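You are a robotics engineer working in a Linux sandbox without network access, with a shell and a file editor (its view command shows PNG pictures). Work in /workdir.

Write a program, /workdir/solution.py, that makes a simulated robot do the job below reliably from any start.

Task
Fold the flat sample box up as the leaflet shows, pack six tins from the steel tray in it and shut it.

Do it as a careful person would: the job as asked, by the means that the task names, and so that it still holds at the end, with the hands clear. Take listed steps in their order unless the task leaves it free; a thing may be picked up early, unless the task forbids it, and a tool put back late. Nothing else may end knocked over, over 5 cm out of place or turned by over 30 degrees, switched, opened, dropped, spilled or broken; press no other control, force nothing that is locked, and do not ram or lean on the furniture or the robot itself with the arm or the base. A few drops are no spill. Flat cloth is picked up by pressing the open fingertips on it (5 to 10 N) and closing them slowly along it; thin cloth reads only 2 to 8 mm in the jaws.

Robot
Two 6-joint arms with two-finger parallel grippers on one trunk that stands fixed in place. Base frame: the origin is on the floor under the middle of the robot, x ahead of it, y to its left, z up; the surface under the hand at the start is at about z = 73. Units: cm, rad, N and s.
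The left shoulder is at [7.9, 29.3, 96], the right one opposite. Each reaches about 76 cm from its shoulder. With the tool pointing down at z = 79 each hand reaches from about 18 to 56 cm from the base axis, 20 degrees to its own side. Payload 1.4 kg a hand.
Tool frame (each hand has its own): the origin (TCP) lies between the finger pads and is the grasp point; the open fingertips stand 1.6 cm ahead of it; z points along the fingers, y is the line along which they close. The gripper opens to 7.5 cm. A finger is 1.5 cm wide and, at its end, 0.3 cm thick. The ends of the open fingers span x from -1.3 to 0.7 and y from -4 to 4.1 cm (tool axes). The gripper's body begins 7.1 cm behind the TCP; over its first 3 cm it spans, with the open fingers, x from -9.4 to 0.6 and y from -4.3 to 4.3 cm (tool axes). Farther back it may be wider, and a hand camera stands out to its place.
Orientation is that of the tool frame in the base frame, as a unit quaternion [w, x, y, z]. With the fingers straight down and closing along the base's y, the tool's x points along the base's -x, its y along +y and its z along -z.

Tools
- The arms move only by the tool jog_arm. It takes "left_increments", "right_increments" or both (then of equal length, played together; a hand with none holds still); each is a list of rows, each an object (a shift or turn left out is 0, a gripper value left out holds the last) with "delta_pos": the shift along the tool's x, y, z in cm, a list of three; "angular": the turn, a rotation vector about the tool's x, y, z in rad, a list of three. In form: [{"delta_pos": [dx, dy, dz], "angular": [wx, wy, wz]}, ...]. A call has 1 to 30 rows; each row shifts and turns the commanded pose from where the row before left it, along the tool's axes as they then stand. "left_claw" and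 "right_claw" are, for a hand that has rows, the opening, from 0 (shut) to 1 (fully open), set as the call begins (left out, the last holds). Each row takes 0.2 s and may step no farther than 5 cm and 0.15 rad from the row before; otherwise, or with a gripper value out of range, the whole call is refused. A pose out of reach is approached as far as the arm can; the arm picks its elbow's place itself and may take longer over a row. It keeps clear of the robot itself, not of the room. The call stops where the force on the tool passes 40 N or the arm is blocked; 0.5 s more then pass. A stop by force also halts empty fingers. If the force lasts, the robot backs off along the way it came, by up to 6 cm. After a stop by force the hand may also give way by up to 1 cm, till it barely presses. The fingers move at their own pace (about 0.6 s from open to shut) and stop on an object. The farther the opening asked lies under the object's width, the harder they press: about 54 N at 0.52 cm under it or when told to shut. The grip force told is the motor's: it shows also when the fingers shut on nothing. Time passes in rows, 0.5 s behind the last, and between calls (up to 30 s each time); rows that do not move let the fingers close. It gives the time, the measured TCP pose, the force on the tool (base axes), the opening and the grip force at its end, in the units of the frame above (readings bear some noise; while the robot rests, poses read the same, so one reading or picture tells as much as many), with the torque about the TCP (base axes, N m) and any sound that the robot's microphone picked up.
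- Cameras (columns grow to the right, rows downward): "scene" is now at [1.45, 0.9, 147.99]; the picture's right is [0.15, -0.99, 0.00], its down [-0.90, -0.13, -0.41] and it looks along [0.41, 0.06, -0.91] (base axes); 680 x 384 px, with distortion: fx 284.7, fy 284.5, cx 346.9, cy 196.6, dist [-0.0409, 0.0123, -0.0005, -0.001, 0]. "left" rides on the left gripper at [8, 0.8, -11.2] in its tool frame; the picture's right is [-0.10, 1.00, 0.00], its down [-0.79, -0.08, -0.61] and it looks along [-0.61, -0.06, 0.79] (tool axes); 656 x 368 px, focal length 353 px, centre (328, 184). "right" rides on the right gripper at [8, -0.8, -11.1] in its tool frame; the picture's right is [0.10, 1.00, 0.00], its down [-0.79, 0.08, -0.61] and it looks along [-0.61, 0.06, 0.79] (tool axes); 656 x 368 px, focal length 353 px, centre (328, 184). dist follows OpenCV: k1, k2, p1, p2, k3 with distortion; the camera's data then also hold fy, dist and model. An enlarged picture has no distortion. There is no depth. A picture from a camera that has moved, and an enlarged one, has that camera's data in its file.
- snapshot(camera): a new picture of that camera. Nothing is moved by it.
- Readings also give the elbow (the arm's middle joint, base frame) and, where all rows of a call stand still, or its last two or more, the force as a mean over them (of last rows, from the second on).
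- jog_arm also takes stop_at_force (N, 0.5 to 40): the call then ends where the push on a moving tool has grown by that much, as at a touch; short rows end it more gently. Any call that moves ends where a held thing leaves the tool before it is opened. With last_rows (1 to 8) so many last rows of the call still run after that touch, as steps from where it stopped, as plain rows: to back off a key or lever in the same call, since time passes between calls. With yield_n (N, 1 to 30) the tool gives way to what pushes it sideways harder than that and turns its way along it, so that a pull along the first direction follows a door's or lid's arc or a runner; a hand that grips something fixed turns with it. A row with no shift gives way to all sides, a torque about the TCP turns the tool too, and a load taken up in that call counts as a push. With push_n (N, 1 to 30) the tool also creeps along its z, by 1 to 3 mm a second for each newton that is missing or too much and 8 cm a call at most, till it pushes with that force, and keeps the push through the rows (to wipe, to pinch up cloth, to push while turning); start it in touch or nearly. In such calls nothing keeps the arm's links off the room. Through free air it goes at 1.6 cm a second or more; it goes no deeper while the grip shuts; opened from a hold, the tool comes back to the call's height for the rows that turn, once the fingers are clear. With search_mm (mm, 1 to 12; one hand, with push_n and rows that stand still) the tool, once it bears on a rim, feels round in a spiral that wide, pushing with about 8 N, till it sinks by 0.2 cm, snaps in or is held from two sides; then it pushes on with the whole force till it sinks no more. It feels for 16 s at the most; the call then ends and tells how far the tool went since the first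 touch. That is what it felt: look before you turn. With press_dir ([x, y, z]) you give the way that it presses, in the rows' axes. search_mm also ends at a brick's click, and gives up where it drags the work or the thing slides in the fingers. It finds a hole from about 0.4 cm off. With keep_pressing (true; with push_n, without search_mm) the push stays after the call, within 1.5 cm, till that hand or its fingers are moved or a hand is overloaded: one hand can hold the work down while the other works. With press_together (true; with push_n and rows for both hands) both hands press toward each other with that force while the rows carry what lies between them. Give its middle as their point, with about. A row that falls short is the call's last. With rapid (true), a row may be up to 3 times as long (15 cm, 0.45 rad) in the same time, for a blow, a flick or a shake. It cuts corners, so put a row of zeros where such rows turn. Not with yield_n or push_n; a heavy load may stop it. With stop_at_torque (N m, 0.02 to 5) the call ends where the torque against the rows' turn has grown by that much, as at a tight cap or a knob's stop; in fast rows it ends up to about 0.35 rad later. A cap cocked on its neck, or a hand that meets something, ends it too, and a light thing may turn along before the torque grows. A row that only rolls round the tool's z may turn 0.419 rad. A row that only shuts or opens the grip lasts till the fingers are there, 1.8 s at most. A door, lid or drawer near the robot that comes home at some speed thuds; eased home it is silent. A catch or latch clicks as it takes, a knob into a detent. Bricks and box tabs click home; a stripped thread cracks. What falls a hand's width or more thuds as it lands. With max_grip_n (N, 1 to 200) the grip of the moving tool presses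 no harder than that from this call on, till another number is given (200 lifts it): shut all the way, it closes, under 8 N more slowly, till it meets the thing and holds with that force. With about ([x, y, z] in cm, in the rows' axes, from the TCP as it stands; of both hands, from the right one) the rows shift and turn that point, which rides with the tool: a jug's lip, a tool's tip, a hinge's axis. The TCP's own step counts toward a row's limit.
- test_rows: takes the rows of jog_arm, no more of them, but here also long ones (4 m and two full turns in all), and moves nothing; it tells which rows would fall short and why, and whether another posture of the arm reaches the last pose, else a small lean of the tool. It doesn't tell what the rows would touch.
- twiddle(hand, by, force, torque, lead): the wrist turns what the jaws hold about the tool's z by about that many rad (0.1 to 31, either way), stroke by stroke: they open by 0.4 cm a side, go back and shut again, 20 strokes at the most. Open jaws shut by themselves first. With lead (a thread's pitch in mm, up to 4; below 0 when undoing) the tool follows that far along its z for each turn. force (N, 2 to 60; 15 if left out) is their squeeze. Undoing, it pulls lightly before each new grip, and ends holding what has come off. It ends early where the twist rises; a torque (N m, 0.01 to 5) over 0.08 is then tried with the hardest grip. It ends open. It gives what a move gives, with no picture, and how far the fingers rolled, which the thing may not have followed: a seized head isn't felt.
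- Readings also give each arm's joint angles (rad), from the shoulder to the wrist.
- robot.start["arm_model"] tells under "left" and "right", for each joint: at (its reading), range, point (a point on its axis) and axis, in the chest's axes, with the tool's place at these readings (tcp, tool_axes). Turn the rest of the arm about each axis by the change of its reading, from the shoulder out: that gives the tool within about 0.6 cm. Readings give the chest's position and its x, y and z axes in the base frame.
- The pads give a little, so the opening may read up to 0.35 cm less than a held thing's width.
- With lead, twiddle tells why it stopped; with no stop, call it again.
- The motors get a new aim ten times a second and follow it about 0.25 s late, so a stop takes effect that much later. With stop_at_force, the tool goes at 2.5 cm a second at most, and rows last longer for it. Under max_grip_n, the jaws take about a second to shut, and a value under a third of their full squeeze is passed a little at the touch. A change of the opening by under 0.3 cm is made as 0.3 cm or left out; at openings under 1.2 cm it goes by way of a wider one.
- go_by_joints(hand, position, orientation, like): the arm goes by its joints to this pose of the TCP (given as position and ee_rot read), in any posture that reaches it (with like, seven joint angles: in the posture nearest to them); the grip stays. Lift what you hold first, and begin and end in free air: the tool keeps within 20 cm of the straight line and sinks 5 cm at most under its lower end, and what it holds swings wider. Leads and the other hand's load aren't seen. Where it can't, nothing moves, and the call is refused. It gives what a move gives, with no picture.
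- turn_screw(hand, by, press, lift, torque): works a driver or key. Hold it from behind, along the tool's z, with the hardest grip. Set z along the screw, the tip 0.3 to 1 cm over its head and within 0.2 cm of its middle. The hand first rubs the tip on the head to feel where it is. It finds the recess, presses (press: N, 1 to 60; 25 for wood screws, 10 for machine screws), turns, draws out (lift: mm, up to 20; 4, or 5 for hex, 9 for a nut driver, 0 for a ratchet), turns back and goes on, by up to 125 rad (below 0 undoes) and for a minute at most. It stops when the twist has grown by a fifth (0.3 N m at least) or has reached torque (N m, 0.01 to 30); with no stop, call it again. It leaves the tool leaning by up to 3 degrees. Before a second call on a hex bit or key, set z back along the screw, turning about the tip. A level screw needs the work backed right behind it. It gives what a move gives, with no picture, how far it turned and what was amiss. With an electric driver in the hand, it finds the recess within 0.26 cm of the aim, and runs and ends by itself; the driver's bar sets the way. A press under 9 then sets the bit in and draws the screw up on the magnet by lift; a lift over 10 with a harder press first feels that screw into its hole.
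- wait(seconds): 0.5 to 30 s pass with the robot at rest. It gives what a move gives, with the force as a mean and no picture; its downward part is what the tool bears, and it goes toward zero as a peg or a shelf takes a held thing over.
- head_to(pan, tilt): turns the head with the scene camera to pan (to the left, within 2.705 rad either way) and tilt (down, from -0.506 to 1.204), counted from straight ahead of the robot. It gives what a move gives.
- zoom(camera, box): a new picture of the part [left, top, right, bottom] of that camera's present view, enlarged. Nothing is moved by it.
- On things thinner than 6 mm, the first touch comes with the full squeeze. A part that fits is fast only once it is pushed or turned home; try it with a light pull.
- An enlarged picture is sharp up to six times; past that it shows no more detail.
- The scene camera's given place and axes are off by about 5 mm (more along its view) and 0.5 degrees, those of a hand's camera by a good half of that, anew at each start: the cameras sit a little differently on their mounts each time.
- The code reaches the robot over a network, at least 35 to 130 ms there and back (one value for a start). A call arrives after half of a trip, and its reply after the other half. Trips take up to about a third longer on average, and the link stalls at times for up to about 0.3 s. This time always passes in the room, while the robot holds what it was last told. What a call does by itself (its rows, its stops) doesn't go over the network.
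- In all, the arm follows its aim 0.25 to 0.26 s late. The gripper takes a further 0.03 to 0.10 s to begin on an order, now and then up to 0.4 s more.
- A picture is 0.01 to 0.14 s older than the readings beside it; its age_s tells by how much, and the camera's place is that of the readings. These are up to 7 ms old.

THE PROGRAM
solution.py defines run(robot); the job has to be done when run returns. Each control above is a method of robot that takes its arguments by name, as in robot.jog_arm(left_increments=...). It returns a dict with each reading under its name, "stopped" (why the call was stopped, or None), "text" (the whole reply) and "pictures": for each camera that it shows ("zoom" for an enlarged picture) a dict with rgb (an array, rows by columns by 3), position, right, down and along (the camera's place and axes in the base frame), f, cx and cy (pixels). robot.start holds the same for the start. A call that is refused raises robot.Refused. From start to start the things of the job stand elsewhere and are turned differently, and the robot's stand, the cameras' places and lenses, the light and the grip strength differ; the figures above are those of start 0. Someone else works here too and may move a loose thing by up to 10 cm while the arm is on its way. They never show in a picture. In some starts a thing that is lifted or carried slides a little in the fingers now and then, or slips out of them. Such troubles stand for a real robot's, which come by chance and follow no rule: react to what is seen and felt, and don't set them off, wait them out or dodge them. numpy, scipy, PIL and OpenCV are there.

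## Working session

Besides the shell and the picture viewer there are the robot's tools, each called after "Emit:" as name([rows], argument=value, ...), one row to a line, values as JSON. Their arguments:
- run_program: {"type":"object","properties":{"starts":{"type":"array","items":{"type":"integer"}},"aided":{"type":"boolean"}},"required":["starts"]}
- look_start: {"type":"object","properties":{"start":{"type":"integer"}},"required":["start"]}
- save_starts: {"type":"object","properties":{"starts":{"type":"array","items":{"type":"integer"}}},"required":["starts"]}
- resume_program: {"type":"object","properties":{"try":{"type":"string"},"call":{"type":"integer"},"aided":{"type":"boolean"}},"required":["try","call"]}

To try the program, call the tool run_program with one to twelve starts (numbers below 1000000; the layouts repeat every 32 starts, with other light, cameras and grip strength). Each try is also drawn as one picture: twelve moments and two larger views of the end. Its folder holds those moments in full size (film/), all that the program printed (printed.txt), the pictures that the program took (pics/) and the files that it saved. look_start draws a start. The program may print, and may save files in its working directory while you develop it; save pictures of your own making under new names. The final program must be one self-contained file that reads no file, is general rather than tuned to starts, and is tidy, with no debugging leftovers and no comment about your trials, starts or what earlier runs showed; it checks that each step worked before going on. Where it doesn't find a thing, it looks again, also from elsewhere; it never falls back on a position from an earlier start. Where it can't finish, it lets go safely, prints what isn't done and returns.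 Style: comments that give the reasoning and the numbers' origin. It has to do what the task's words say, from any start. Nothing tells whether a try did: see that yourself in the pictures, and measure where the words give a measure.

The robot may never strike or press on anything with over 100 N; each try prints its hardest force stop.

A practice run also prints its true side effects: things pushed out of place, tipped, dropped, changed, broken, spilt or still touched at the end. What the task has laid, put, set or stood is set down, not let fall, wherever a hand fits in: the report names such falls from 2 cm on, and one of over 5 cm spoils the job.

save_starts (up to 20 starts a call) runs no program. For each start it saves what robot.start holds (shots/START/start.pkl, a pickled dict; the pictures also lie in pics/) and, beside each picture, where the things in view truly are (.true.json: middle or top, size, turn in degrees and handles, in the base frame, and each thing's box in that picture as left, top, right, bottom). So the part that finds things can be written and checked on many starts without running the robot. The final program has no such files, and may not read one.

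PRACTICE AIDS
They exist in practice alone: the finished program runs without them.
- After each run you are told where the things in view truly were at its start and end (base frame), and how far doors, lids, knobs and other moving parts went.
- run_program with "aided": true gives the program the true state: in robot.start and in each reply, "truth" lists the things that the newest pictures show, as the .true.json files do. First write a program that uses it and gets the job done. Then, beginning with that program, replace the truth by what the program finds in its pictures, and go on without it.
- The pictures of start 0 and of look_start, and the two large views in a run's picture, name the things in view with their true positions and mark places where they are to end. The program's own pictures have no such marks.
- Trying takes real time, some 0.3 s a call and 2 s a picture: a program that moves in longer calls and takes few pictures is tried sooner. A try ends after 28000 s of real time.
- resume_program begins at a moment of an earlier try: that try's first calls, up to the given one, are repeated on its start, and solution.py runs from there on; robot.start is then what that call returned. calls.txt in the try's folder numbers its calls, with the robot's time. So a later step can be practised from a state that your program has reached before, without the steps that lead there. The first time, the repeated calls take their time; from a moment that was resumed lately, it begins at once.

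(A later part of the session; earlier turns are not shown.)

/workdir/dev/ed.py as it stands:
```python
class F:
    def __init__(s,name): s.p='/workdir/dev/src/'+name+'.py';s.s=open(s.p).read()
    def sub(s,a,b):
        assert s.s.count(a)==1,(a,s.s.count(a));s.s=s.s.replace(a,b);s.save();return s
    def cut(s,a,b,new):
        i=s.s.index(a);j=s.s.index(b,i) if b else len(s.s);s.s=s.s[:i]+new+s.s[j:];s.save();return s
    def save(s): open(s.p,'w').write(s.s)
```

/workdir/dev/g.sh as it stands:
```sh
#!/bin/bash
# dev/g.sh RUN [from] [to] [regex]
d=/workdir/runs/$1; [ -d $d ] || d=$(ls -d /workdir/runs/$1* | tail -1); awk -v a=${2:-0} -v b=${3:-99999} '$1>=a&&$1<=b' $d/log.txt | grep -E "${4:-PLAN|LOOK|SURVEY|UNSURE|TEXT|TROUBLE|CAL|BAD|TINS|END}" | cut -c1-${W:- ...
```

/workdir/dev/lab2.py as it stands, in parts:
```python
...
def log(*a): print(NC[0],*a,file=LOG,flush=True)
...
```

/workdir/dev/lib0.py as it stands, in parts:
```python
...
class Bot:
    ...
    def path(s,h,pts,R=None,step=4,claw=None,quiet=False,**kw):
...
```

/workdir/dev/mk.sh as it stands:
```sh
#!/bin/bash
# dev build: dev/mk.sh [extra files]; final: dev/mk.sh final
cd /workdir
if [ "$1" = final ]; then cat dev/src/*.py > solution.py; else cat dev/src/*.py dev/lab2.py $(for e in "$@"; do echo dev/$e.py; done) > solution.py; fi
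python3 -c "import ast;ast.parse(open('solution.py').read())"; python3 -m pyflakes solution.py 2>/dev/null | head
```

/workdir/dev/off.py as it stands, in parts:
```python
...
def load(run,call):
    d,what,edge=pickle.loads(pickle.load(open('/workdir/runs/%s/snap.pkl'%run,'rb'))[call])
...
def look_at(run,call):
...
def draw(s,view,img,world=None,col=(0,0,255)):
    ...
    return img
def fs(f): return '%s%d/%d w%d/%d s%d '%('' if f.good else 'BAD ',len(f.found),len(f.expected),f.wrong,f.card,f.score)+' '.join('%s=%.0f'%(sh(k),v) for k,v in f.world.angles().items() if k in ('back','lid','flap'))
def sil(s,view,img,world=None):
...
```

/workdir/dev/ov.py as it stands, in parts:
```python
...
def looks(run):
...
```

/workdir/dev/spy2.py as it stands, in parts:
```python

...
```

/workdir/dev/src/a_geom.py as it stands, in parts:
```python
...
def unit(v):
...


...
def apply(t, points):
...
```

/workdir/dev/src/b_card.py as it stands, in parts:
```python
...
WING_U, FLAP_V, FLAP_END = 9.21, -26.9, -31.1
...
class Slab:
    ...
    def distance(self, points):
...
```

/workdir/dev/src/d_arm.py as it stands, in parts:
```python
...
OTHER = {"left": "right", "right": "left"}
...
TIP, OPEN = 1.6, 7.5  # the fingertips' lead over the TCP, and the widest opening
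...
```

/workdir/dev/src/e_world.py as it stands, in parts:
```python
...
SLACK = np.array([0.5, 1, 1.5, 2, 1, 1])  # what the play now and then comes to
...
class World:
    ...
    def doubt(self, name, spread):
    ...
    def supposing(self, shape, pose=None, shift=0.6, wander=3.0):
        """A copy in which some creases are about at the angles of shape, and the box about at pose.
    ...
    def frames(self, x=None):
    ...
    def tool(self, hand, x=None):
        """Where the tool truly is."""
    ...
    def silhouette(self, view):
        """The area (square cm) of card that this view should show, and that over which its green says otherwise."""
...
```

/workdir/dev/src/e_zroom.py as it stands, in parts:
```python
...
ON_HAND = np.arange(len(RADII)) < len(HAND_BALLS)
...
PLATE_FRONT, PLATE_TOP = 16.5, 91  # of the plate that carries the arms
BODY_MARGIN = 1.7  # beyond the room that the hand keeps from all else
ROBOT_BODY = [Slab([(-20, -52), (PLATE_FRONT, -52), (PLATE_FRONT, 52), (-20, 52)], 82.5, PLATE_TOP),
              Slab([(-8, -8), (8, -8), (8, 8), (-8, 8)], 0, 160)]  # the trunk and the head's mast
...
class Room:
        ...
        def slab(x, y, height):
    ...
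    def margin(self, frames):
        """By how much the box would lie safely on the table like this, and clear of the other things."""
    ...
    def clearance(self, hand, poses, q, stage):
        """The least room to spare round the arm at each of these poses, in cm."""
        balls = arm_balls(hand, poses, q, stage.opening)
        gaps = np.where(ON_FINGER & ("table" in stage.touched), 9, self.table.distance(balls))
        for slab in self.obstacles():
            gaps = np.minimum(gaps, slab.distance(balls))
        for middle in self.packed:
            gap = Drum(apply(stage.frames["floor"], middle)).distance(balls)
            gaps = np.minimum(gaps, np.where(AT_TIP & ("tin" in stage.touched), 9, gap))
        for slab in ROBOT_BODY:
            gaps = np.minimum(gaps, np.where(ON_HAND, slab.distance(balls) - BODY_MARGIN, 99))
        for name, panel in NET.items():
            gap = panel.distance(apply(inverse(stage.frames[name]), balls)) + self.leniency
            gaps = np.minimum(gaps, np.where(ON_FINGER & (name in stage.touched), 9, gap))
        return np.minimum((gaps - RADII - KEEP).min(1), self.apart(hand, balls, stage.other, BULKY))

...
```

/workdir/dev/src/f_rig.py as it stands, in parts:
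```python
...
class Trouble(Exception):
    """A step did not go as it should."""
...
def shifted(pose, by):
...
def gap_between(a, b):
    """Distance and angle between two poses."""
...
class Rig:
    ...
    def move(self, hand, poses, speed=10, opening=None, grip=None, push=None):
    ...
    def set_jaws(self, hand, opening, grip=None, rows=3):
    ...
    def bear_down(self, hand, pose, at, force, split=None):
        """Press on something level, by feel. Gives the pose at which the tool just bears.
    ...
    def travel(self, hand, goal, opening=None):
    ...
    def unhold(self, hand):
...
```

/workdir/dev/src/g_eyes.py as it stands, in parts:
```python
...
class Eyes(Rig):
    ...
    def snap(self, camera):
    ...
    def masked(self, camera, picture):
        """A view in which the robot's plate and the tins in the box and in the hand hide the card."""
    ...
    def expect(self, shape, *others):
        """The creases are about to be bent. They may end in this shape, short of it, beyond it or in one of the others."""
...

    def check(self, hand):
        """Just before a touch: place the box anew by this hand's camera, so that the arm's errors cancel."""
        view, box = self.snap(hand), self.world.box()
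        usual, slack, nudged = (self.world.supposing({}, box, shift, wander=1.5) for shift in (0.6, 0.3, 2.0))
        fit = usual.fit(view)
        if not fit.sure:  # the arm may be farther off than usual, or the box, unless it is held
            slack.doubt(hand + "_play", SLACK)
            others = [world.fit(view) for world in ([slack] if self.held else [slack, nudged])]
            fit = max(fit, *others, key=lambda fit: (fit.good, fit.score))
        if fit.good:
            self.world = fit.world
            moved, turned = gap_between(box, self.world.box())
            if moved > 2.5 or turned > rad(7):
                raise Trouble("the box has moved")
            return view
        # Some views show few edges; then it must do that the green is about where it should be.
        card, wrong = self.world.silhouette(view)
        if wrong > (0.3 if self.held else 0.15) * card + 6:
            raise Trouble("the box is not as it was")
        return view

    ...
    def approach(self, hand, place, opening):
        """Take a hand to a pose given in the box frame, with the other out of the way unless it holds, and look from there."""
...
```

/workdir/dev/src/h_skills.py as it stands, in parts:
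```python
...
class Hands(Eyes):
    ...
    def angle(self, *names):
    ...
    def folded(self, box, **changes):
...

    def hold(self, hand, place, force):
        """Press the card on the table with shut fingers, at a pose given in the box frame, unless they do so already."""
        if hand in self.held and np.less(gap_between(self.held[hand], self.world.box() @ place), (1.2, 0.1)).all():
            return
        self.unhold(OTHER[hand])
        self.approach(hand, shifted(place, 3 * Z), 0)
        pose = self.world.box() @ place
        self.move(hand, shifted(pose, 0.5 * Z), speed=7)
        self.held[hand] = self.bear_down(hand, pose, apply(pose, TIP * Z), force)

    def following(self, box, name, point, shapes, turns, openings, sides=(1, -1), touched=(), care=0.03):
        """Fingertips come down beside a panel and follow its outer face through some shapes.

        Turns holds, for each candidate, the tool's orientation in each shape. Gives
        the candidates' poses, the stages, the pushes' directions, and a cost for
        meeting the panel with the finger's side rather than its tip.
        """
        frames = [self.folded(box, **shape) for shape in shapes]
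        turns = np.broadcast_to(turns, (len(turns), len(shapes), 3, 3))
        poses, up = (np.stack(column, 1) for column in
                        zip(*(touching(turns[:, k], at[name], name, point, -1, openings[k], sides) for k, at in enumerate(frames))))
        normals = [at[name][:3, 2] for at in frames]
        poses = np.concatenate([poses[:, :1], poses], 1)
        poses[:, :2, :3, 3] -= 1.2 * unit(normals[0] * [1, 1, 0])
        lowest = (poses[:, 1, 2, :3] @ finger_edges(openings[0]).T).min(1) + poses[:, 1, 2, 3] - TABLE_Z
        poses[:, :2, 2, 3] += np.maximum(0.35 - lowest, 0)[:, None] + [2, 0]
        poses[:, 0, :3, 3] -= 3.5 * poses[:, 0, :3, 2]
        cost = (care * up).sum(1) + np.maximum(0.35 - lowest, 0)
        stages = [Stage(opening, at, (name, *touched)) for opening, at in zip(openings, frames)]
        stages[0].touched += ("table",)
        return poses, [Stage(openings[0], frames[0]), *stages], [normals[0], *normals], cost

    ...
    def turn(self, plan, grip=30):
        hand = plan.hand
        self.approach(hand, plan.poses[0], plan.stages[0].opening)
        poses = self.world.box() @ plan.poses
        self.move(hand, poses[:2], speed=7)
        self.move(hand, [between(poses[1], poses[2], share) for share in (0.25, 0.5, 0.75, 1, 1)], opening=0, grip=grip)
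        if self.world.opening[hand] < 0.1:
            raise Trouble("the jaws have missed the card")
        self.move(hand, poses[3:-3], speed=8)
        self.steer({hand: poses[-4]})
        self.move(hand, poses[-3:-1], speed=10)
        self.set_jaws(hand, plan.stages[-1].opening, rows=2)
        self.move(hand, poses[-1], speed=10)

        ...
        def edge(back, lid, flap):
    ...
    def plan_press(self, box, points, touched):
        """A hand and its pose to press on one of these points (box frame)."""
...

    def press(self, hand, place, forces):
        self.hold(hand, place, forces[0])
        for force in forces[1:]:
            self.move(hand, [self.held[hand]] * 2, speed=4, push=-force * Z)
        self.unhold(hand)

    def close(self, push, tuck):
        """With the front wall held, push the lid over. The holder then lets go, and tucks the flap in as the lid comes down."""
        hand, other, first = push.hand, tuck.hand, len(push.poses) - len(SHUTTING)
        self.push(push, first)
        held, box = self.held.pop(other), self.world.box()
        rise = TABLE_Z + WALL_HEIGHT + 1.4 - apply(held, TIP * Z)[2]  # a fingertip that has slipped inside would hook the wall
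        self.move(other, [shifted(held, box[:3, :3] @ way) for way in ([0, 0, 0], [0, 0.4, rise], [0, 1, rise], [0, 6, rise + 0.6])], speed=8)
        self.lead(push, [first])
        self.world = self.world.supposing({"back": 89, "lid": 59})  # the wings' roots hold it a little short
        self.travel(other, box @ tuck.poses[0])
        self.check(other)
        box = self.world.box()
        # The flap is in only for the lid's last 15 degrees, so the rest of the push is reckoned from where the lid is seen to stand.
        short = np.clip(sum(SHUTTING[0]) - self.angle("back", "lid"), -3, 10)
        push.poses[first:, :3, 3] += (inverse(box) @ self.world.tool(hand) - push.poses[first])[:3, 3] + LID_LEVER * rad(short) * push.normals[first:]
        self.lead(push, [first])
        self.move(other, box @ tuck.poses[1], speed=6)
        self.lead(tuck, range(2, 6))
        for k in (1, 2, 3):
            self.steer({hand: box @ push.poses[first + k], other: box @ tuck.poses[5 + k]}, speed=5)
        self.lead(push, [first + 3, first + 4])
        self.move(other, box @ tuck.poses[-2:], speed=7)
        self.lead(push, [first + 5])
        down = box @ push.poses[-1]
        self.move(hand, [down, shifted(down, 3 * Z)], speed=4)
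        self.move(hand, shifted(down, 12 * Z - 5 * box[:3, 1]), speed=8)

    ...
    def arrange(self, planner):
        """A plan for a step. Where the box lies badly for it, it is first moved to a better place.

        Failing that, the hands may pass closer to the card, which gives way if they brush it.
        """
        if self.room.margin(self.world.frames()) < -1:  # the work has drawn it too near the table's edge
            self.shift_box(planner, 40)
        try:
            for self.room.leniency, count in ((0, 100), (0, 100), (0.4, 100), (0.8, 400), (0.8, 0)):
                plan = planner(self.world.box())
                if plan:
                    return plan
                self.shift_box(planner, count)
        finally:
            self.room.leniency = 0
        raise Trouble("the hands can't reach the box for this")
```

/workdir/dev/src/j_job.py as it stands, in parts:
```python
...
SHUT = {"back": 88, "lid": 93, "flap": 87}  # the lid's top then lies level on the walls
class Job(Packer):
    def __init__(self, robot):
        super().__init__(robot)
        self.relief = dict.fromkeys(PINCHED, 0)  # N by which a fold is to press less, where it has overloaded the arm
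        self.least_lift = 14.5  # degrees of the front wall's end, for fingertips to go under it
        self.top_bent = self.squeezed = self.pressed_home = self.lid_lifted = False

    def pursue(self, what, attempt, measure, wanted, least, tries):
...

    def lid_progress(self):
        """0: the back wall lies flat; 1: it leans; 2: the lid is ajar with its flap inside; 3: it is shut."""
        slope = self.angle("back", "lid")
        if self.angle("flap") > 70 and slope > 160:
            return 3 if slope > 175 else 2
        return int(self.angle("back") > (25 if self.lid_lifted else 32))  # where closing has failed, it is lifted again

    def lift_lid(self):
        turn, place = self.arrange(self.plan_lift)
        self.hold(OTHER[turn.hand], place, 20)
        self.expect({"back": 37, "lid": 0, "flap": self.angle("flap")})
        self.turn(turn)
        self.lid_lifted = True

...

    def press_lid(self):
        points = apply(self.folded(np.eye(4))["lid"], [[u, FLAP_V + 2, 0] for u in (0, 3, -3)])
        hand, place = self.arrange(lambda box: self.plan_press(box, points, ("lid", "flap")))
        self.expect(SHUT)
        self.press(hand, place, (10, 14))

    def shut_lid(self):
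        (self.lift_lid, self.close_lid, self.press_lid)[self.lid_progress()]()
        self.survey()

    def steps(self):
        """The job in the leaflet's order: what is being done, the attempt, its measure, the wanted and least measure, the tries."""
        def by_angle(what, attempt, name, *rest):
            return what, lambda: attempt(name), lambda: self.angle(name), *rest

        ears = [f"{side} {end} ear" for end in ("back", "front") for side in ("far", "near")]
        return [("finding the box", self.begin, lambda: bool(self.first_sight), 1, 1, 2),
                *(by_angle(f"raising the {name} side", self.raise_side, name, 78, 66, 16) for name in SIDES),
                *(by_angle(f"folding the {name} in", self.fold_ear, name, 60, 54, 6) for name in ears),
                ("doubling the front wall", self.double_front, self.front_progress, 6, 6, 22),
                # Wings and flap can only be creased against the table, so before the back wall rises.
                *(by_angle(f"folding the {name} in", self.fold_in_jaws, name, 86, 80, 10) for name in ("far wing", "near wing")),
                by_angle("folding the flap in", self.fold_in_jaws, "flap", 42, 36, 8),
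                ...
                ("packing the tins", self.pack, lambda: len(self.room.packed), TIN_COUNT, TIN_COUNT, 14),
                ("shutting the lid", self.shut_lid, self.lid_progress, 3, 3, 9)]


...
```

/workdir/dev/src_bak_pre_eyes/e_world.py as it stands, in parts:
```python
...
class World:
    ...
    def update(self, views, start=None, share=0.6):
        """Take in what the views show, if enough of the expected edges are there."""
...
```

```bash
cd /workdir; cat > dev/t.py <<'EOF'
exec(open('/workdir/dev/ed.py').read())
z=F('e_zroom')
z.sub('''        for slab in ROBOT_BODY:
            gaps = np.minimum(gaps, np.where(ON_HAND, slab.distance(balls) - BODY_MARGIN, 99))
''','''        for slab, (shift, margin) in product(ROBOT_BODY, ((0, 0.5), (self.astray[hand], BODY_MARGIN))):
            gaps = np.minimum(gaps, np.where(ON_HAND, slab.distance(balls + shift) - margin, 99))
''')
z.sub("BODY_MARGIN = 1.7  # beyond the room that the hand keeps from all else","BODY_MARGIN = 1.7  # by the readings, and beyond the room that the hand keeps from all else")
h=F('h_skills')
h.cut('    def hold(self, hand, place, force):','    def following(','''    def hold(self, hand, place, force, drop=0.0):
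        """Press on the card with shut fingers at a pose in the box frame, or so far below it, unless they do so already."""
        if hand in self.held and np.less(gap_between(self.held[hand], self.world.box() @ place), (1.2, 0.1)).all():
            return
        self.unhold(OTHER[hand])
        self.approach(hand, shifted(place, 3 * Z), 0)
        pose = self.world.box() @ place
        pose = shifted(pose, 0.5 * pose[:3, 2] * [1, 1, 0] - drop * Z)  # a leaning fingertip creeps back as it takes the load
        for _ in range(2):
            self.move(hand, shifted(pose, 0.5 * Z), speed=7)
            self.held[hand] = self.bear_down(hand, pose, apply(pose, TIP * Z), force)
            stray = apply(self.world.tool(hand), TIP * Z) - apply(pose, TIP * Z)
            if stray[2] > -2:
                return
            # It has slipped off a wall's top, and tries again a little farther to the other side.
            del self.held[hand]
            self.move(hand, [self.world.tool(hand), shifted(pose, stray * [1, 1, 0] + 2 * Z), shifted(pose, 2 * Z)], speed=8)
            pose = shifted(pose, -0.5 * unit(stray * [1, 1, 0]))
        raise Trouble("the fingertips slip off the card")

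''')
h.sub('''        if self.world.opening[hand] < 0.1:
            raise Trouble''','''        if self.world.opening[hand] < 0.1:
            self.set_jaws(hand, plan.stages[0].opening)  # the pads give by as much as the card is thick, so they may hold it after all
            raise Trouble''')
h.sub('''    def press(self, hand, place, forces):
        self.hold(hand, place, forces[0])''','''    def press(self, hand, place, forces, drop=0.0):
        self.hold(hand, place, forces[0], drop)''')
h.sub('''        if self.room.margin(self.world.frames()) < -1:  # the work has drawn it too near the table's edge
''','''        # The work may have drawn it too near the table's edge. And a step that keeps failing is tried elsewhere.
        if self.room.margin(self.world.frames()) < -1 or self.setbacks in (2, 4, 6):
''')
h.sub('''        self.world = self.world.supposing({"back": 89, "lid": 59})  # the wings' roots hold it a little short
        self.travel(other, box @ tuck.poses[0])
        self.check(other)
''','''        shapes = [{"back": back, "lid": lid} for back, lid in ((89, 59), (90, 53), (84, 66))]  # the wings' roots hold it a little short
        self.world = self.world.supposing(shapes[0])
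        self.travel(other, box @ tuck.poses[0])
        self.check(other, shapes)
''')
g=F('g_eyes')
g.cut('    def check(self, hand):','        if fit.good:\n            self.world = fit.world\n            moved','''    def check(self, hand, shapes=({},)):
        """Just before a touch: place the box anew by this hand's camera, so that the arm's errors cancel."""
        view, box = self.snap(hand), self.world.box()
        fit = self.world.supposing(shapes[0], box, 0.6, wander=1.5).fit(view)
        if not fit.sure:  # the arm may be farther off than usual, or the box, unless it is held
            others = [self.world.supposing(shape, box, shift, wander=1.5) for shift in (0.3, 1.0 if self.held else 2.0) for shape in shapes]
            for world in others[:len(shapes)]:
                world.doubt(hand + "_play", SLACK)
            fit = max(fit, *(world.fit(view) for world in others), key=lambda fit: (fit.good, fit.score))
''')
j=F('j_job')
j.cut('    def lid_progress(self):','    def lift_lid','''    def lid_progress(self):
        """0: the back wall lies flat; 1: it leans; 2: the lid is down with its flap inside; 3: it is pressed shut."""
        slope = self.angle("back", "lid")
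        if self.angle("flap") > 70 and slope > 160:
            return 3 if slope > 175 and self.lid_pressed else 2
        return int(self.angle("back") > (25 if self.lid_lifted else 32))  # where closing has failed, it is lifted again

''')
j.sub("self.top_bent = self.squeezed = self.pressed_home = self.lid_lifted = False","self.top_bent = self.squeezed = self.pressed_home = self.lid_lifted = self.lid_pressed = False")
j.sub('''        self.lid_lifted = False
        push''','''        self.lid_lifted = self.lid_pressed = False
        push''')
j.cut('    def press_lid(self):','    def shut_lid','''    def press_lid(self):
        """From above, a lid that is a centimetre ajar looks shut, so it is always pressed home beside its flap."""
        now, shut = (apply(self.folded(np.eye(4), **shape)["lid"], [[u, FLAP_V + 2, 0] for u in (0, 3, -3)]) for shape in ({}, SHUT))
        hand, place = self.arrange(lambda box: self.plan_press(box, now, ("lid", "flap")))
        self.expect(SHUT)
        self.press(hand, place, (10, 14), max(now[0, 2] - shut[0, 2], 0))
        self.lid_pressed = True

''')
j.sub('self.fold_ear, name, 60, 54, 6)','self.fold_ear, name, 60, 54, 8)')
j.sub('self.lid_progress, 3, 3, 9)','self.lid_progress, 3, 3, 12)')
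EOF
python3 dev/t.py; sed -i 's/    raise Unfinished(.spy.)//' dev/spy2.py; cat > dev/spy3.py <<'EOF'

Job.lid_pressed=False
EOF
dev/mk.sh resume spy2 spy3; grep -n "Drum(apply" dev/src/*.py | head; grep -n "^import\|^from" dev/src/a_geom.py
```

```text
dev/src/e_zroom.py:114:            gap = Drum(apply(stage.frames["floor"], middle)).distance(balls)
1:import re
2:from contextlib import suppress
3:from copy import copy
4:from itertools import islice, permutations, product
6:import cv2
7:import numpy as np
8:from scipy.optimize import linear_sum_assignment
9:from scipy.spatial.distance import cdist
10:from scipy.spatial.transform import Rotation
```

Emit:
resume_program(try="069_start48", call=835, aided=true)

```text
start 48: the program ran to its end; ended at 1366 s after 96 calls; force stops 0; side effects: none; picture: runs/072_start48/film.png
truly, at the start (base frame, cm): flat sample box middle [37.0, -8.8, 73.1], turned 172.0 degrees; tin middle [48.2, 33.6, 74.5], turned -41.0 degrees; flat sample box inside top [36.9, -9.0, 73.3], turned 172.0 degrees; tin middle [40.6, 32.7, 74.5], turned -87.0 degrees; tin middle [49.1, 26.1, 74.5], turned -18.0 degrees; tin middle [34.0, 24.2, 74.5], turned -110.0 degrees; tin middle [33.1, 31.8, 74.5], turned -133.0 degrees; tin middle [41.6, 25.1, 74.5], turned -64.0 degrees; flat sample box right front ear middle [26.4, 3.0, 73.1], turned to -0.0 degrees (shut 90.0, open 0.0); flat sample box right side middle [25.0, -7.1, 73.1], turned to 0.0 degrees (shut 90.0, open 0.0); steel tray middle [41.1, 28.9, 73.6], turned -83.0 degrees; flat sample box front wall middle [38.4, 1.2, 73.1], turned to -0.0 degrees (shut 90.0, open 0.0); flat sample box wall top middle [38.8, 4.0, 73.1], turned to -0.0 degrees (shut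 90.0, open 0.0); flat sample box inner wall middle [39.2, 6.7, 73.1], turned to -0.0 degrees (shut 90.0, open 0.0); flat sample box right back ear middle [23.5, -17.1, 73.1], turned to 0.0 degrees (shut 90.0, open 0.0); flat sample box back wall middle [35.5, -18.9, 73.1], turned to -0.0 degrees (shut 90.0, open 0.0)
truly, at the end (base frame, cm): flat sample box middle [39.1, -21.9, 73.1], turned -175.0 degrees; flat sample box right back ear middle [32.9, -29.9, 75.6], turned to 89.4 degrees (shut 90.0, open 0.0); steel tray middle [41.1, 28.9, 73.6], turned -83.0 degrees; flat sample box back wall middle [39.8, -29.7, 75.6], turned to 87.6 degrees (shut 90.0, open 0.0); flat sample box right lid wing middle [30.2, -23.2, 75.8], turned to 94.8 degrees (shut 90.0, open 0.0); flat sample box lid middle [39.2, -22.6, 77.7], turned to 95.0 degrees (shut 90.0, open 0.0); flat sample box right side middle [29.5, -22.8, 75.6], turned to 89.7 degrees (shut 90.0, open 0.0); flat sample box left lid wing middle [48.1, -21.6, 75.8], turned to 95.5 degrees (shut 90.0, open 0.0); flat sample box wall top middle [38.5, -14.6, 78.0], turned to 93.5 degrees (shut 90.0, open 0.0); flat sample box right front ear middle [31.8, -15.2, 75.6], turned to 89.6 degrees (shut 90.0, open 0.0); flat sample box left side middle [48.7, -21.1, 75.6], turned to 89.7 degrees (shut 90.0, open 0.0); flat sample box lid flap middle [38.5, -15.4, 75.4], turned to 84.7 degrees (shut 90.0, open 0.0); flat sample box inner wall middle [38.5, -15.0, 75.6], turned to 85.6 degrees (shut 90.0, open 0.0); flat sample box front wall middle [38.4, -14.3, 75.6], turned to 89.4 degrees (shut 90.0, open 0.0)
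truly, parts that move: flat sample box right front ear turns from 90 (shut) to 0 (open) degrees: -0 at the start, -0 to 89.6 on the way, 89.6 at the end; flat sample box right side turns from 90 (shut) to 0 (open) degrees: 0 at the start, 0 to 89.7 on the way, 89.7 at the end; flat sample box front wall turns from 90 (shut) to 0 (open) degrees: -0 at the start, -0 to 89.5 on the way, 89.4 at the end; flat sample box wall top turns from 90 (shut) to 0 (open) degrees: -0 at the start, -0 to 93.9 on the way, 93.5 at the end; flat sample box inner wall turns from 90 (shut) to 0 (open) degrees: -0 at the start, -0 to 85.6 on the way, 85.6 at the end; flat sample box right back ear turns from 90 (shut) to 0 (open) degrees: 0 at the start, 0 to 90.3 on the way, 89.4 at the end; flat sample box back wall turns from 90 (shut) to 0 (open) degrees: -0 at the start, -0 to 90.6 on the way, 87.6 at the end; flat sample box lid flap turns from 90 (shut) to 0 (open) degrees: 46.2 at the start, 46.2 to 109.6 on the way, 84.7 at the end
The box is folded, holds six tins and is shut.
```

```bash
cd /workdir; cat > dev/l.sh <<'EOF'
#!/bin/bash
W=260 /workdir/dev/g.sh $1 ${2:-0} ${3:-99999} "${4:-.}" | sed -E "s/ (far|near)(B|W|F)?=[-0-9\/]*//g; s/ (front|rim|inner)=[-0-9\/]*//g; s/ M [-0-9.,]*//; s/ near wing.*far wing=[0-9]*//; s/ w 0.0 [0-9]*//; s/ tip / /" | cut -c1-150
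EOF
chmod +x dev/l.sh; dev/l.sh 072_start48 835 | head -100
```

```text
835 STEP shutting the lid t=1285 real=1
835 PLAN right m-0.7 z 0.5,0.7,-0.5 | at 3,8,7 z -0.1,-0.7,-0.7 | left m0.0 z 0.3,-0.2,-1.0
836 l 2.9,7.5,8.2 z -0.06,-0.65,-0.75 e -0.1,0.4,-0.3 F -8,7,2
837 check l 62/77 w0/315 s51 box 40.7,-22.3,5.8 39.1,-22.1,5.0 back=39 flap=47/46
838 l 3.0,7.3,5.7 z -0.06,-0.65,-0.75 e -0.0,0.6,-0.2 F -7,6,3
839 l 3.0,7.1,5.3 z -0.07,-0.66,-0.74 e -0.0,0.4,0.2 F -4,4,5
840 l 3.1,6.6,5.1 z -0.07,-0.68,-0.73 e 0.1,-0.2,0.6 F -1,2,5
841 l 3.1,6.3,4.7 z -0.07,-0.69,-0.72 e 0.1,-0.4,1.0 F -5,4,9
842 l 3.3,6.8,4.3 z -0.05,-0.67,-0.74 e 0.4,-3.2,3.5 F 1,-3,17
843 r -4.4,-23.3,10.3 z 0.50,0.67,-0.55 e -0.2,0.0,-0.0 F 2,-2,0
844 check r 29/33 w4/30 s23 box 40.7,-22.4,5.8 39.1,-22.1,5.0 back=38 flap=46/46
845 r -3.0,-21.1,6.4 z 0.50,0.67,-0.54 e -0.4,-0.1,0.0 F -1,-1,2
846 r -2.5,-15.1,10.8 z 0.49,0.69,-0.53 e -0.3,-0.1,-0.3 F 3,-5,-2
847 r -2.5,-11.0,13.0 z 0.50,0.68,-0.54 e -0.2,-0.3,-0.4 F 3,-6,-1
848 r -2.5,-5.9,13.5 z 0.50,0.68,-0.54 e -0.1,-0.3,-0.2 F 3,-5,-1
849 r -2.4,-3.3,12.4 z 0.50,0.61,-0.62 e 0.1,-0.2,-0.2 F 3,-5,-1
850 r -2.4,-1.6,11.2 z 0.51,0.55,-0.66 e 0.2,-0.2,-0.0 F 2,-4,1
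851 l 3.0,13.2,6.7 z -0.06,-0.65,-0.76 e -0.1,0.3,-0.6 F 6,-4,-2
851 SPY back=90 lid=40 flap=46 near wing=95 39.1,-21.8,73.1
852 r -2.5,-0.4,9.8 z 0.50,0.52,-0.69 e 0.1,0.1,0.2 F -1,-0,2
852 SPY back=90 lid=53 flap=46 near wing=95 39.1,-21.8,73.1
853 l -2.2,12.8,7.3 z 0.26,-0.16,-0.95 e -0.1,0.3,-0.6 F -0,-0,-2
853 SPY back=90 lid=53 flap=46 near wing=95 39.0,-21.8,73.1
854 l -2.0,12.5,8.0 z 0.26,-0.17,-0.95 e 0.0,-0.0,0.1 F 3,-5,-0
854 SPY back=90 lid=53 flap=46 near wing=95 39.0,-21.8,73.1
855 check l 37/46 w5/114 s27 r-41 box 41.2,-22.4,5.5 39.0,-21.8,6.0 back=90/90 lid=53/53 flap=48/46
856 r -3.1,0.2,8.7 z 0.50,0.51,-0.70 e 0.0,0.2,0.2 F -0,-1,4
856 SPY lid=62 flap=46 near wing=95 39.0,-21.8,73.1
857 l -2.0,9.9,8.4 z 0.26,-0.17,-0.95 e 0.0,-0.1,0.4 F -6,8,0
857 SPY lid=62 flap=46 near wing=95 39.0,-21.8,73.1
858 l -2.2,9.2,7.7 z 0.25,-0.14,-0.96 e -0.0,0.7,0.2 F -6,12,-1
858 SPY back=90 lid=62 flap=56 near wing=95 39.0,-21.8,73.1
859 l -2.2,9.1,7.7 z 0.25,-0.14,-0.96 e -0.1,1.4,-0.1 F -6,14,-2
859 SPY lid=62 flap=57 near wing=95 39.1,-21.9,73.1
860 l -2.2,8.3,6.7 z 0.26,-0.14,-0.96 e -0.2,2.0,-0.3 F 4,-1,-1
860 SPY lid=63 flap=74 near wing=95 39.1,-21.9,73.1
861 l -2.2,8.2,6.7 z 0.26,-0.14,-0.95 e -0.3,2.6,-0.6 F -4,14,-4
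861 SPY lid=63 flap=75 near wing=95 39.1,-21.9,73.1
862 l -2.1,7.2,6.4 z 0.26,-0.16,-0.95 e -0.3,2.8,-0.8 F 8,-7,-5
862 SPY lid=62 flap=91 near wing=95 39.1,-21.8,73.1
863 l -2.0,5.9,6.8 z 0.26,-0.18,-0.95 e -0.2,2.5,-0.4 F 1,6,-0
863 SPY lid=61 flap=110 near wing=95 39.3,-21.8,73.1
864 r -2.9,0.1,8.2 z 0.50,0.48,-0.72 e 0.4,-0.0,0.3 F -1,-6,7
864 l -2.1,6.0,5.7 z 0.26,-0.18,-0.95 e -0.2,2.5,-0.6 F 5,-3,-3
864 SPY lid=71 flap=104 near wing=95 39.3,-21.8,73.1
865 r -2.9,0.3,7.5 z 0.51,0.47,-0.73 e 0.6,-0.2,0.3 F -1,-5,9
865 l -2.2,6.3,5.6 z 0.25,-0.17,-0.95 e -0.3,2.6,-0.8 F 7,-8,-3
865 SPY lid=76 flap=102 near wing=95 39.3,-21.8,73.1
866 r -2.9,0.6,6.7 z 0.51,0.45,-0.74 e 0.7,-0.2,0.3 F 1,-4,7
866 l -2.3,6.2,6.0 z 0.26,-0.16,-0.95 e -0.5,2.7,-0.8 F 7,-7,-3
866 SPY lid=81 flap=101 near wing=95 39.3,-21.9,73.1
867 r -2.9,0.6,6.8 z 0.51,0.44,-0.74 e 0.8,-0.3,0.3 F 2,-3,5
867 SPY lid=81 flap=101 near wing=95 39.3,-21.9,73.1
868 r -2.9,0.7,6.3 z 0.50,0.43,-0.75 e 1.0,-0.3,0.5 F -1,-6,9
868 SPY lid=84 flap=98 near wing=95 39.3,-21.9,73.1
869 l -2.0,10.2,9.0 z 0.27,-0.16,-0.95 e 0.0,-0.0,0.1 F -3,5,-2
869 SPY lid=85 flap=92 near wing=95 39.3,-21.9,73.1
870 r -3.6,1.2,4.7 z 0.48,0.45,-0.75 e 0.4,0.1,0.4 F -1,-1,7
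870 SPY lid=93 flap=87 near wing=95 39.1,-21.9,73.1
871 r -3.2,0.9,7.5 z 0.50,0.43,-0.75 e -0.2,0.1,-0.2 F -1,-0,-2
871 SPY lid=95 flap=85 near wing=95 39.1,-21.9,73.1
872 r -3.0,-4.2,16.4 z 0.50,0.42,-0.76 e -0.0,0.0,-0.3 F -0,1,-4
872 SPY back=88 lid=95 flap=85 near wing=95 39.1,-21.9,73.1
873 l -5.5,61.2,24.7 z 0.00,0.01,-1.00 e -0.2,0.0,0.3 F 5,-0,2
874 r -11.4,-22.7,24.4 z -0.01,-0.00,-1.00 e -0.0,-0.0,-0.0 F -3,3,-2
876 SURVEY  59/69 w6/166 s51 r35 box 40.7,-22.0,5.3 39.1,-21.9,5.0 back=88/88 lid=93/95 flap=87/85
876 TINS 6 edge 21.0 tray 42,29,7 stand ['56,-52,94,7'] loose 0 packed ['5.3,2.6', '-5.8,2.5', '-5.5,-3.3', '4.9,-3.0', '0.2,2.4', '-0.7,-3.2']
876 STEP shutting the lid t=1350 real=175
876 PLAN right | at 0,4,7 z 0.0,0.0,-1.0
877 r -0.0,4.3,8.0 z -0.01,0.00,-1.00 e -0.1,-0.1,-0.0 F -5,-2,1
878 check r BAD 11/11 w25/91 s-1 box 40.7,-22.0,5.3 39.1,-21.9,5.0 back=88/88 lid=93/95 flap=87/85
879 r -0.1,4.5,5.4 z -0.01,0.00,-1.00 e -0.1,-0.0,-0.0 F -0,-1,2
880 r -0.2,4.5,4.8 z -0.01,0.00,-1.00 e -0.2,0.0,0.0 F 0,-1,2
881 r -0.1,4.5,4.4 z -0.01,0.00,-1.00 e -0.2,0.0,-0.0 F 1,0,1
882 r -0.1,4.5,4.2 z -0.01,0.00,-1.00 e -0.2,0.0,0.1 F 1,-1,3
883 r -0.1,4.5,4.2 z -0.01,0.00,-1.00 e -0.2,0.0,0.3 F 2,0,11
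884 r -0.1,4.4,4.2 z -0.01,-0.00,-1.00 e -0.7,0.0,0.4 F 4,0,10
885 r -0.1,4.4,4.1 z -0.01,-0.00,-1.00 e -0.9,0.0,0.6 F -3,-1,15
886 r -0.1,4.4,7.0 z -0.01,0.00,-1.00 e -0.2,-0.1,-0.4 F 1,-0,-2
887 r -11.0,-23.2,24.3 z -0.01,-0.01,-1.00 e -0.0,-0.0,-0.1 F -0,1,-2
889 SURVEY  60/70 w4/167 s53 box 40.7,-22.0,5.3 39.1,-21.9,5.0 back=87/88 lid=93/95 flap=87/85
889 TINS 6 edge 21.0 tray 42,29,7 stand ['56,-52,94,7'] loose 0 packed ['5.3,2.6', '-5.8,2.5', '-5.5,-3.3', '4.9,-3.0', '0.2,2.4', '-0.7,-3.2']
889 END real=199
```

```bash
cd /workdir; cat > dev/t.py <<'EOF'
exec(open('/workdir/dev/off.py').read())
L=pickle.load(open('/workdir/runs/072_start48/looks.pkl','rb'));print([(l[0],l[1]) for l in L]);print(len(glob.glob('/workdir/runs/072_start48/pics/*.png')))
n,cam,pic,st,T=[l for l in L if l[0]==878][0]
f=sorted(glob.glob('/workdir/runs/072_start48/pics/*right.png'),key=lambda f:int(os.path.basename(f).split('_')[0]))[-1];print(f)
img=cv2.imread(f);s=Job.__new__(Job);s.__dict__.update(pickle.loads(st));v=s.masked(cam,dict(pic,rgb=img[...,::-1].copy()))
print(s.world.silhouette(v))
fit=s.world.supposing({},s.world.box(),0.6,wander=1.5).fit(v);print(fs(fit))
cv2.imwrite('/tmp/a.png',np.hstack([sil(s,v,img.copy()),draw(s,v,sil(s,v,img.copy(),fit.world),fit.world,(0,255,255))]))
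EOF
python3 dev/t.py
```

```text
[(837, 'left'), (844, 'right'), (855, 'left'), (875, 'scene'), (876, 'scene'), (878, 'right'), (888, 'scene'), (889, 'scene')]
51
/workdir/runs/072_start48/pics/983_right.png
(np.float64(93.29676407942918), np.float64(2.0523454032366364))
BAD 10/11 w22/91 s-2 back=88 lid=93 flap=87
```

View /tmp/a.png

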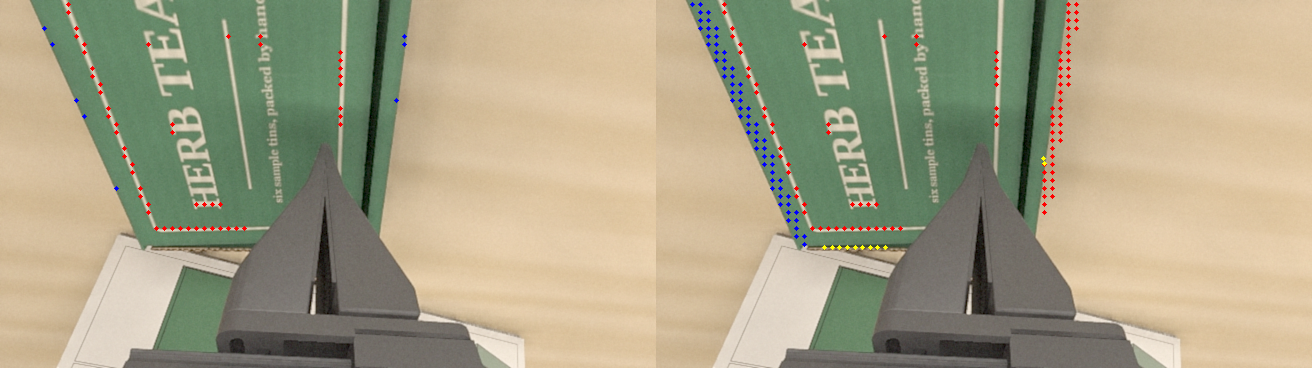

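```bash
cd /workdir; W=220 dev/g.sh 069_start58 300 346 "PLAN|check|TROUBLE|SURVEY|LOOK" ; cat > dev/t.py <<'EOF'
exec(open('/workdir/dev/off.py').read())
import re
cs=[int(l.split()[0]) for l in open('/workdir/runs/069_start58/log.txt') if 'TROUBLE the box is not' in l][:4];print(cs)
ims=[]
for c in cs:
    s,v,img,T=look_at('069_start58',c)
    print(s.world.silhouette(v))
    ims.append(draw(s,v,sil(s,v,img.copy()),None,(0,255,255)))
cv2.imwrite('/tmp/a.png',np.vstack([np.hstack(ims[:2]),np.hstack(ims[2:])]))
EOF
python3 dev/t.py
```

```text
305 SURVEY  199/289 w5/911 s132 r121 box 44.4,-16.8,9.1 43.7,-16.8,11.0 back=-0/2 lid=0/2 far=82 farF=67 farB=81/83 near=77/79 nearB=-2/80
306 PLAN right m0.4 z 0.2,0.0,-1.0 | at 3,16,2 z -0.1,-0.7,-0.7
308 check l BAD 34/159 w102/273 s-107 box 44.4,-16.8,9.1 43.7,-16.8,11.0 front=0/2 far=82/84 farF=67/69 farB=81 near=77/79 nearB=-2
308 TROUBLE the box is not as it was ['fold_ear', 'hold', 'approach', 'check']
313 SURVEY  197/290 w8/908 s130 box 44.4,-16.8,9.0 43.7,-16.8,11.0 back=-0/2 lid=0/2 far=82 farF=67 farB=81/83 near=77/79 nearB=-2/80
314 PLAN right m0.4 z 0.2,-0.0,-1.0 | at 3,16,2 z -0.1,-0.7,-0.7
316 check l BAD 35/128 w83/278 s-74 box 44.4,-16.8,9.0 43.7,-16.8,11.0 front=0/2 far=82/84 farF=67/69 farB=81 near=77/79 nearB=-2
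316 TROUBLE the box is not as it was ['fold_ear', 'hold', 'approach', 'check']
321 SURVEY  198/290 w7/908 s132 box 44.4,-16.8,9.1 43.7,-16.8,11.0 back=-0/2 lid=0/2 far=82 farF=67 farB=81/83 near=77/79 nearB=-2/80
322 PLAN right m0.8 z 0.2,0.0,-1.0 | at 1,17,2 z -0.4,-0.5,-0.7
324 check l BAD 33/148 w31/231 s-67 box 44.4,-16.8,9.1 43.7,-16.8,11.0 front=0/2 far=82/84 farF=67/69 farB=81 near=77/79 nearB=-2
324 TROUBLE the box is not as it was ['fold_ear', 'hold', 'approach', 'check']
329 SURVEY  203/290 w8/908 s140 box 44.4,-16.8,9.1 43.7,-16.8,11.0 back=-0/2 lid=0/2 far=82 farF=67 farB=81/83 near=77/79 nearB=-2/80
330 PLAN right m1.0 z 0.2,0.0,-1.0 | at 1,17,2 z -0.4,-0.5,-0.7
332 check l BAD 56/144 w28/228 s-25 box 44.4,-16.8,9.1 43.7,-16.7,11.0 front=0/2 far=82/84 farF=67/69 farB=81 near=77/79 nearB=-2
332 TROUBLE the box is not as it was ['fold_ear', 'hold', 'approach', 'check']
337 SURVEY  246/289 w3/909 s217 box 43.9,-16.7,10.2 43.4,-16.7,11.0 back=-0/2 far=83 farF=67 farB=82/83 near=77/79 nearB=-2/80
338 PLAN right m-0.7 z 0.2,0.0,-1.0 | at 3,17,2 z 0.2,-0.6,-0.7
340 check l 74/115 w2/224 s35 box 44.1,-17.5,9.8 43.4,-16.7,11.0 front=0/2 far=83/84 farF=70/69 farB=82 near=77/79 nearB=-2
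345 check r 48/53 w0/169 s39 box 43.6,-17.5,11.6 43.5,-16.9,11.0 far=84/84 farF=67/69 farB=82 near=77/79 nearB=-2
[308, 316, 324, 332]
(np.float64(268.0394703435674), np.float64(65.02551607345316))
(np.float64(264.62825208834386), np.float64(64.52382486643435))
(np.float64(253.92901517224269), np.float64(80.74483714846028))
(np.float64(252.2966907908787), np.float64(78.57435332635677))
```

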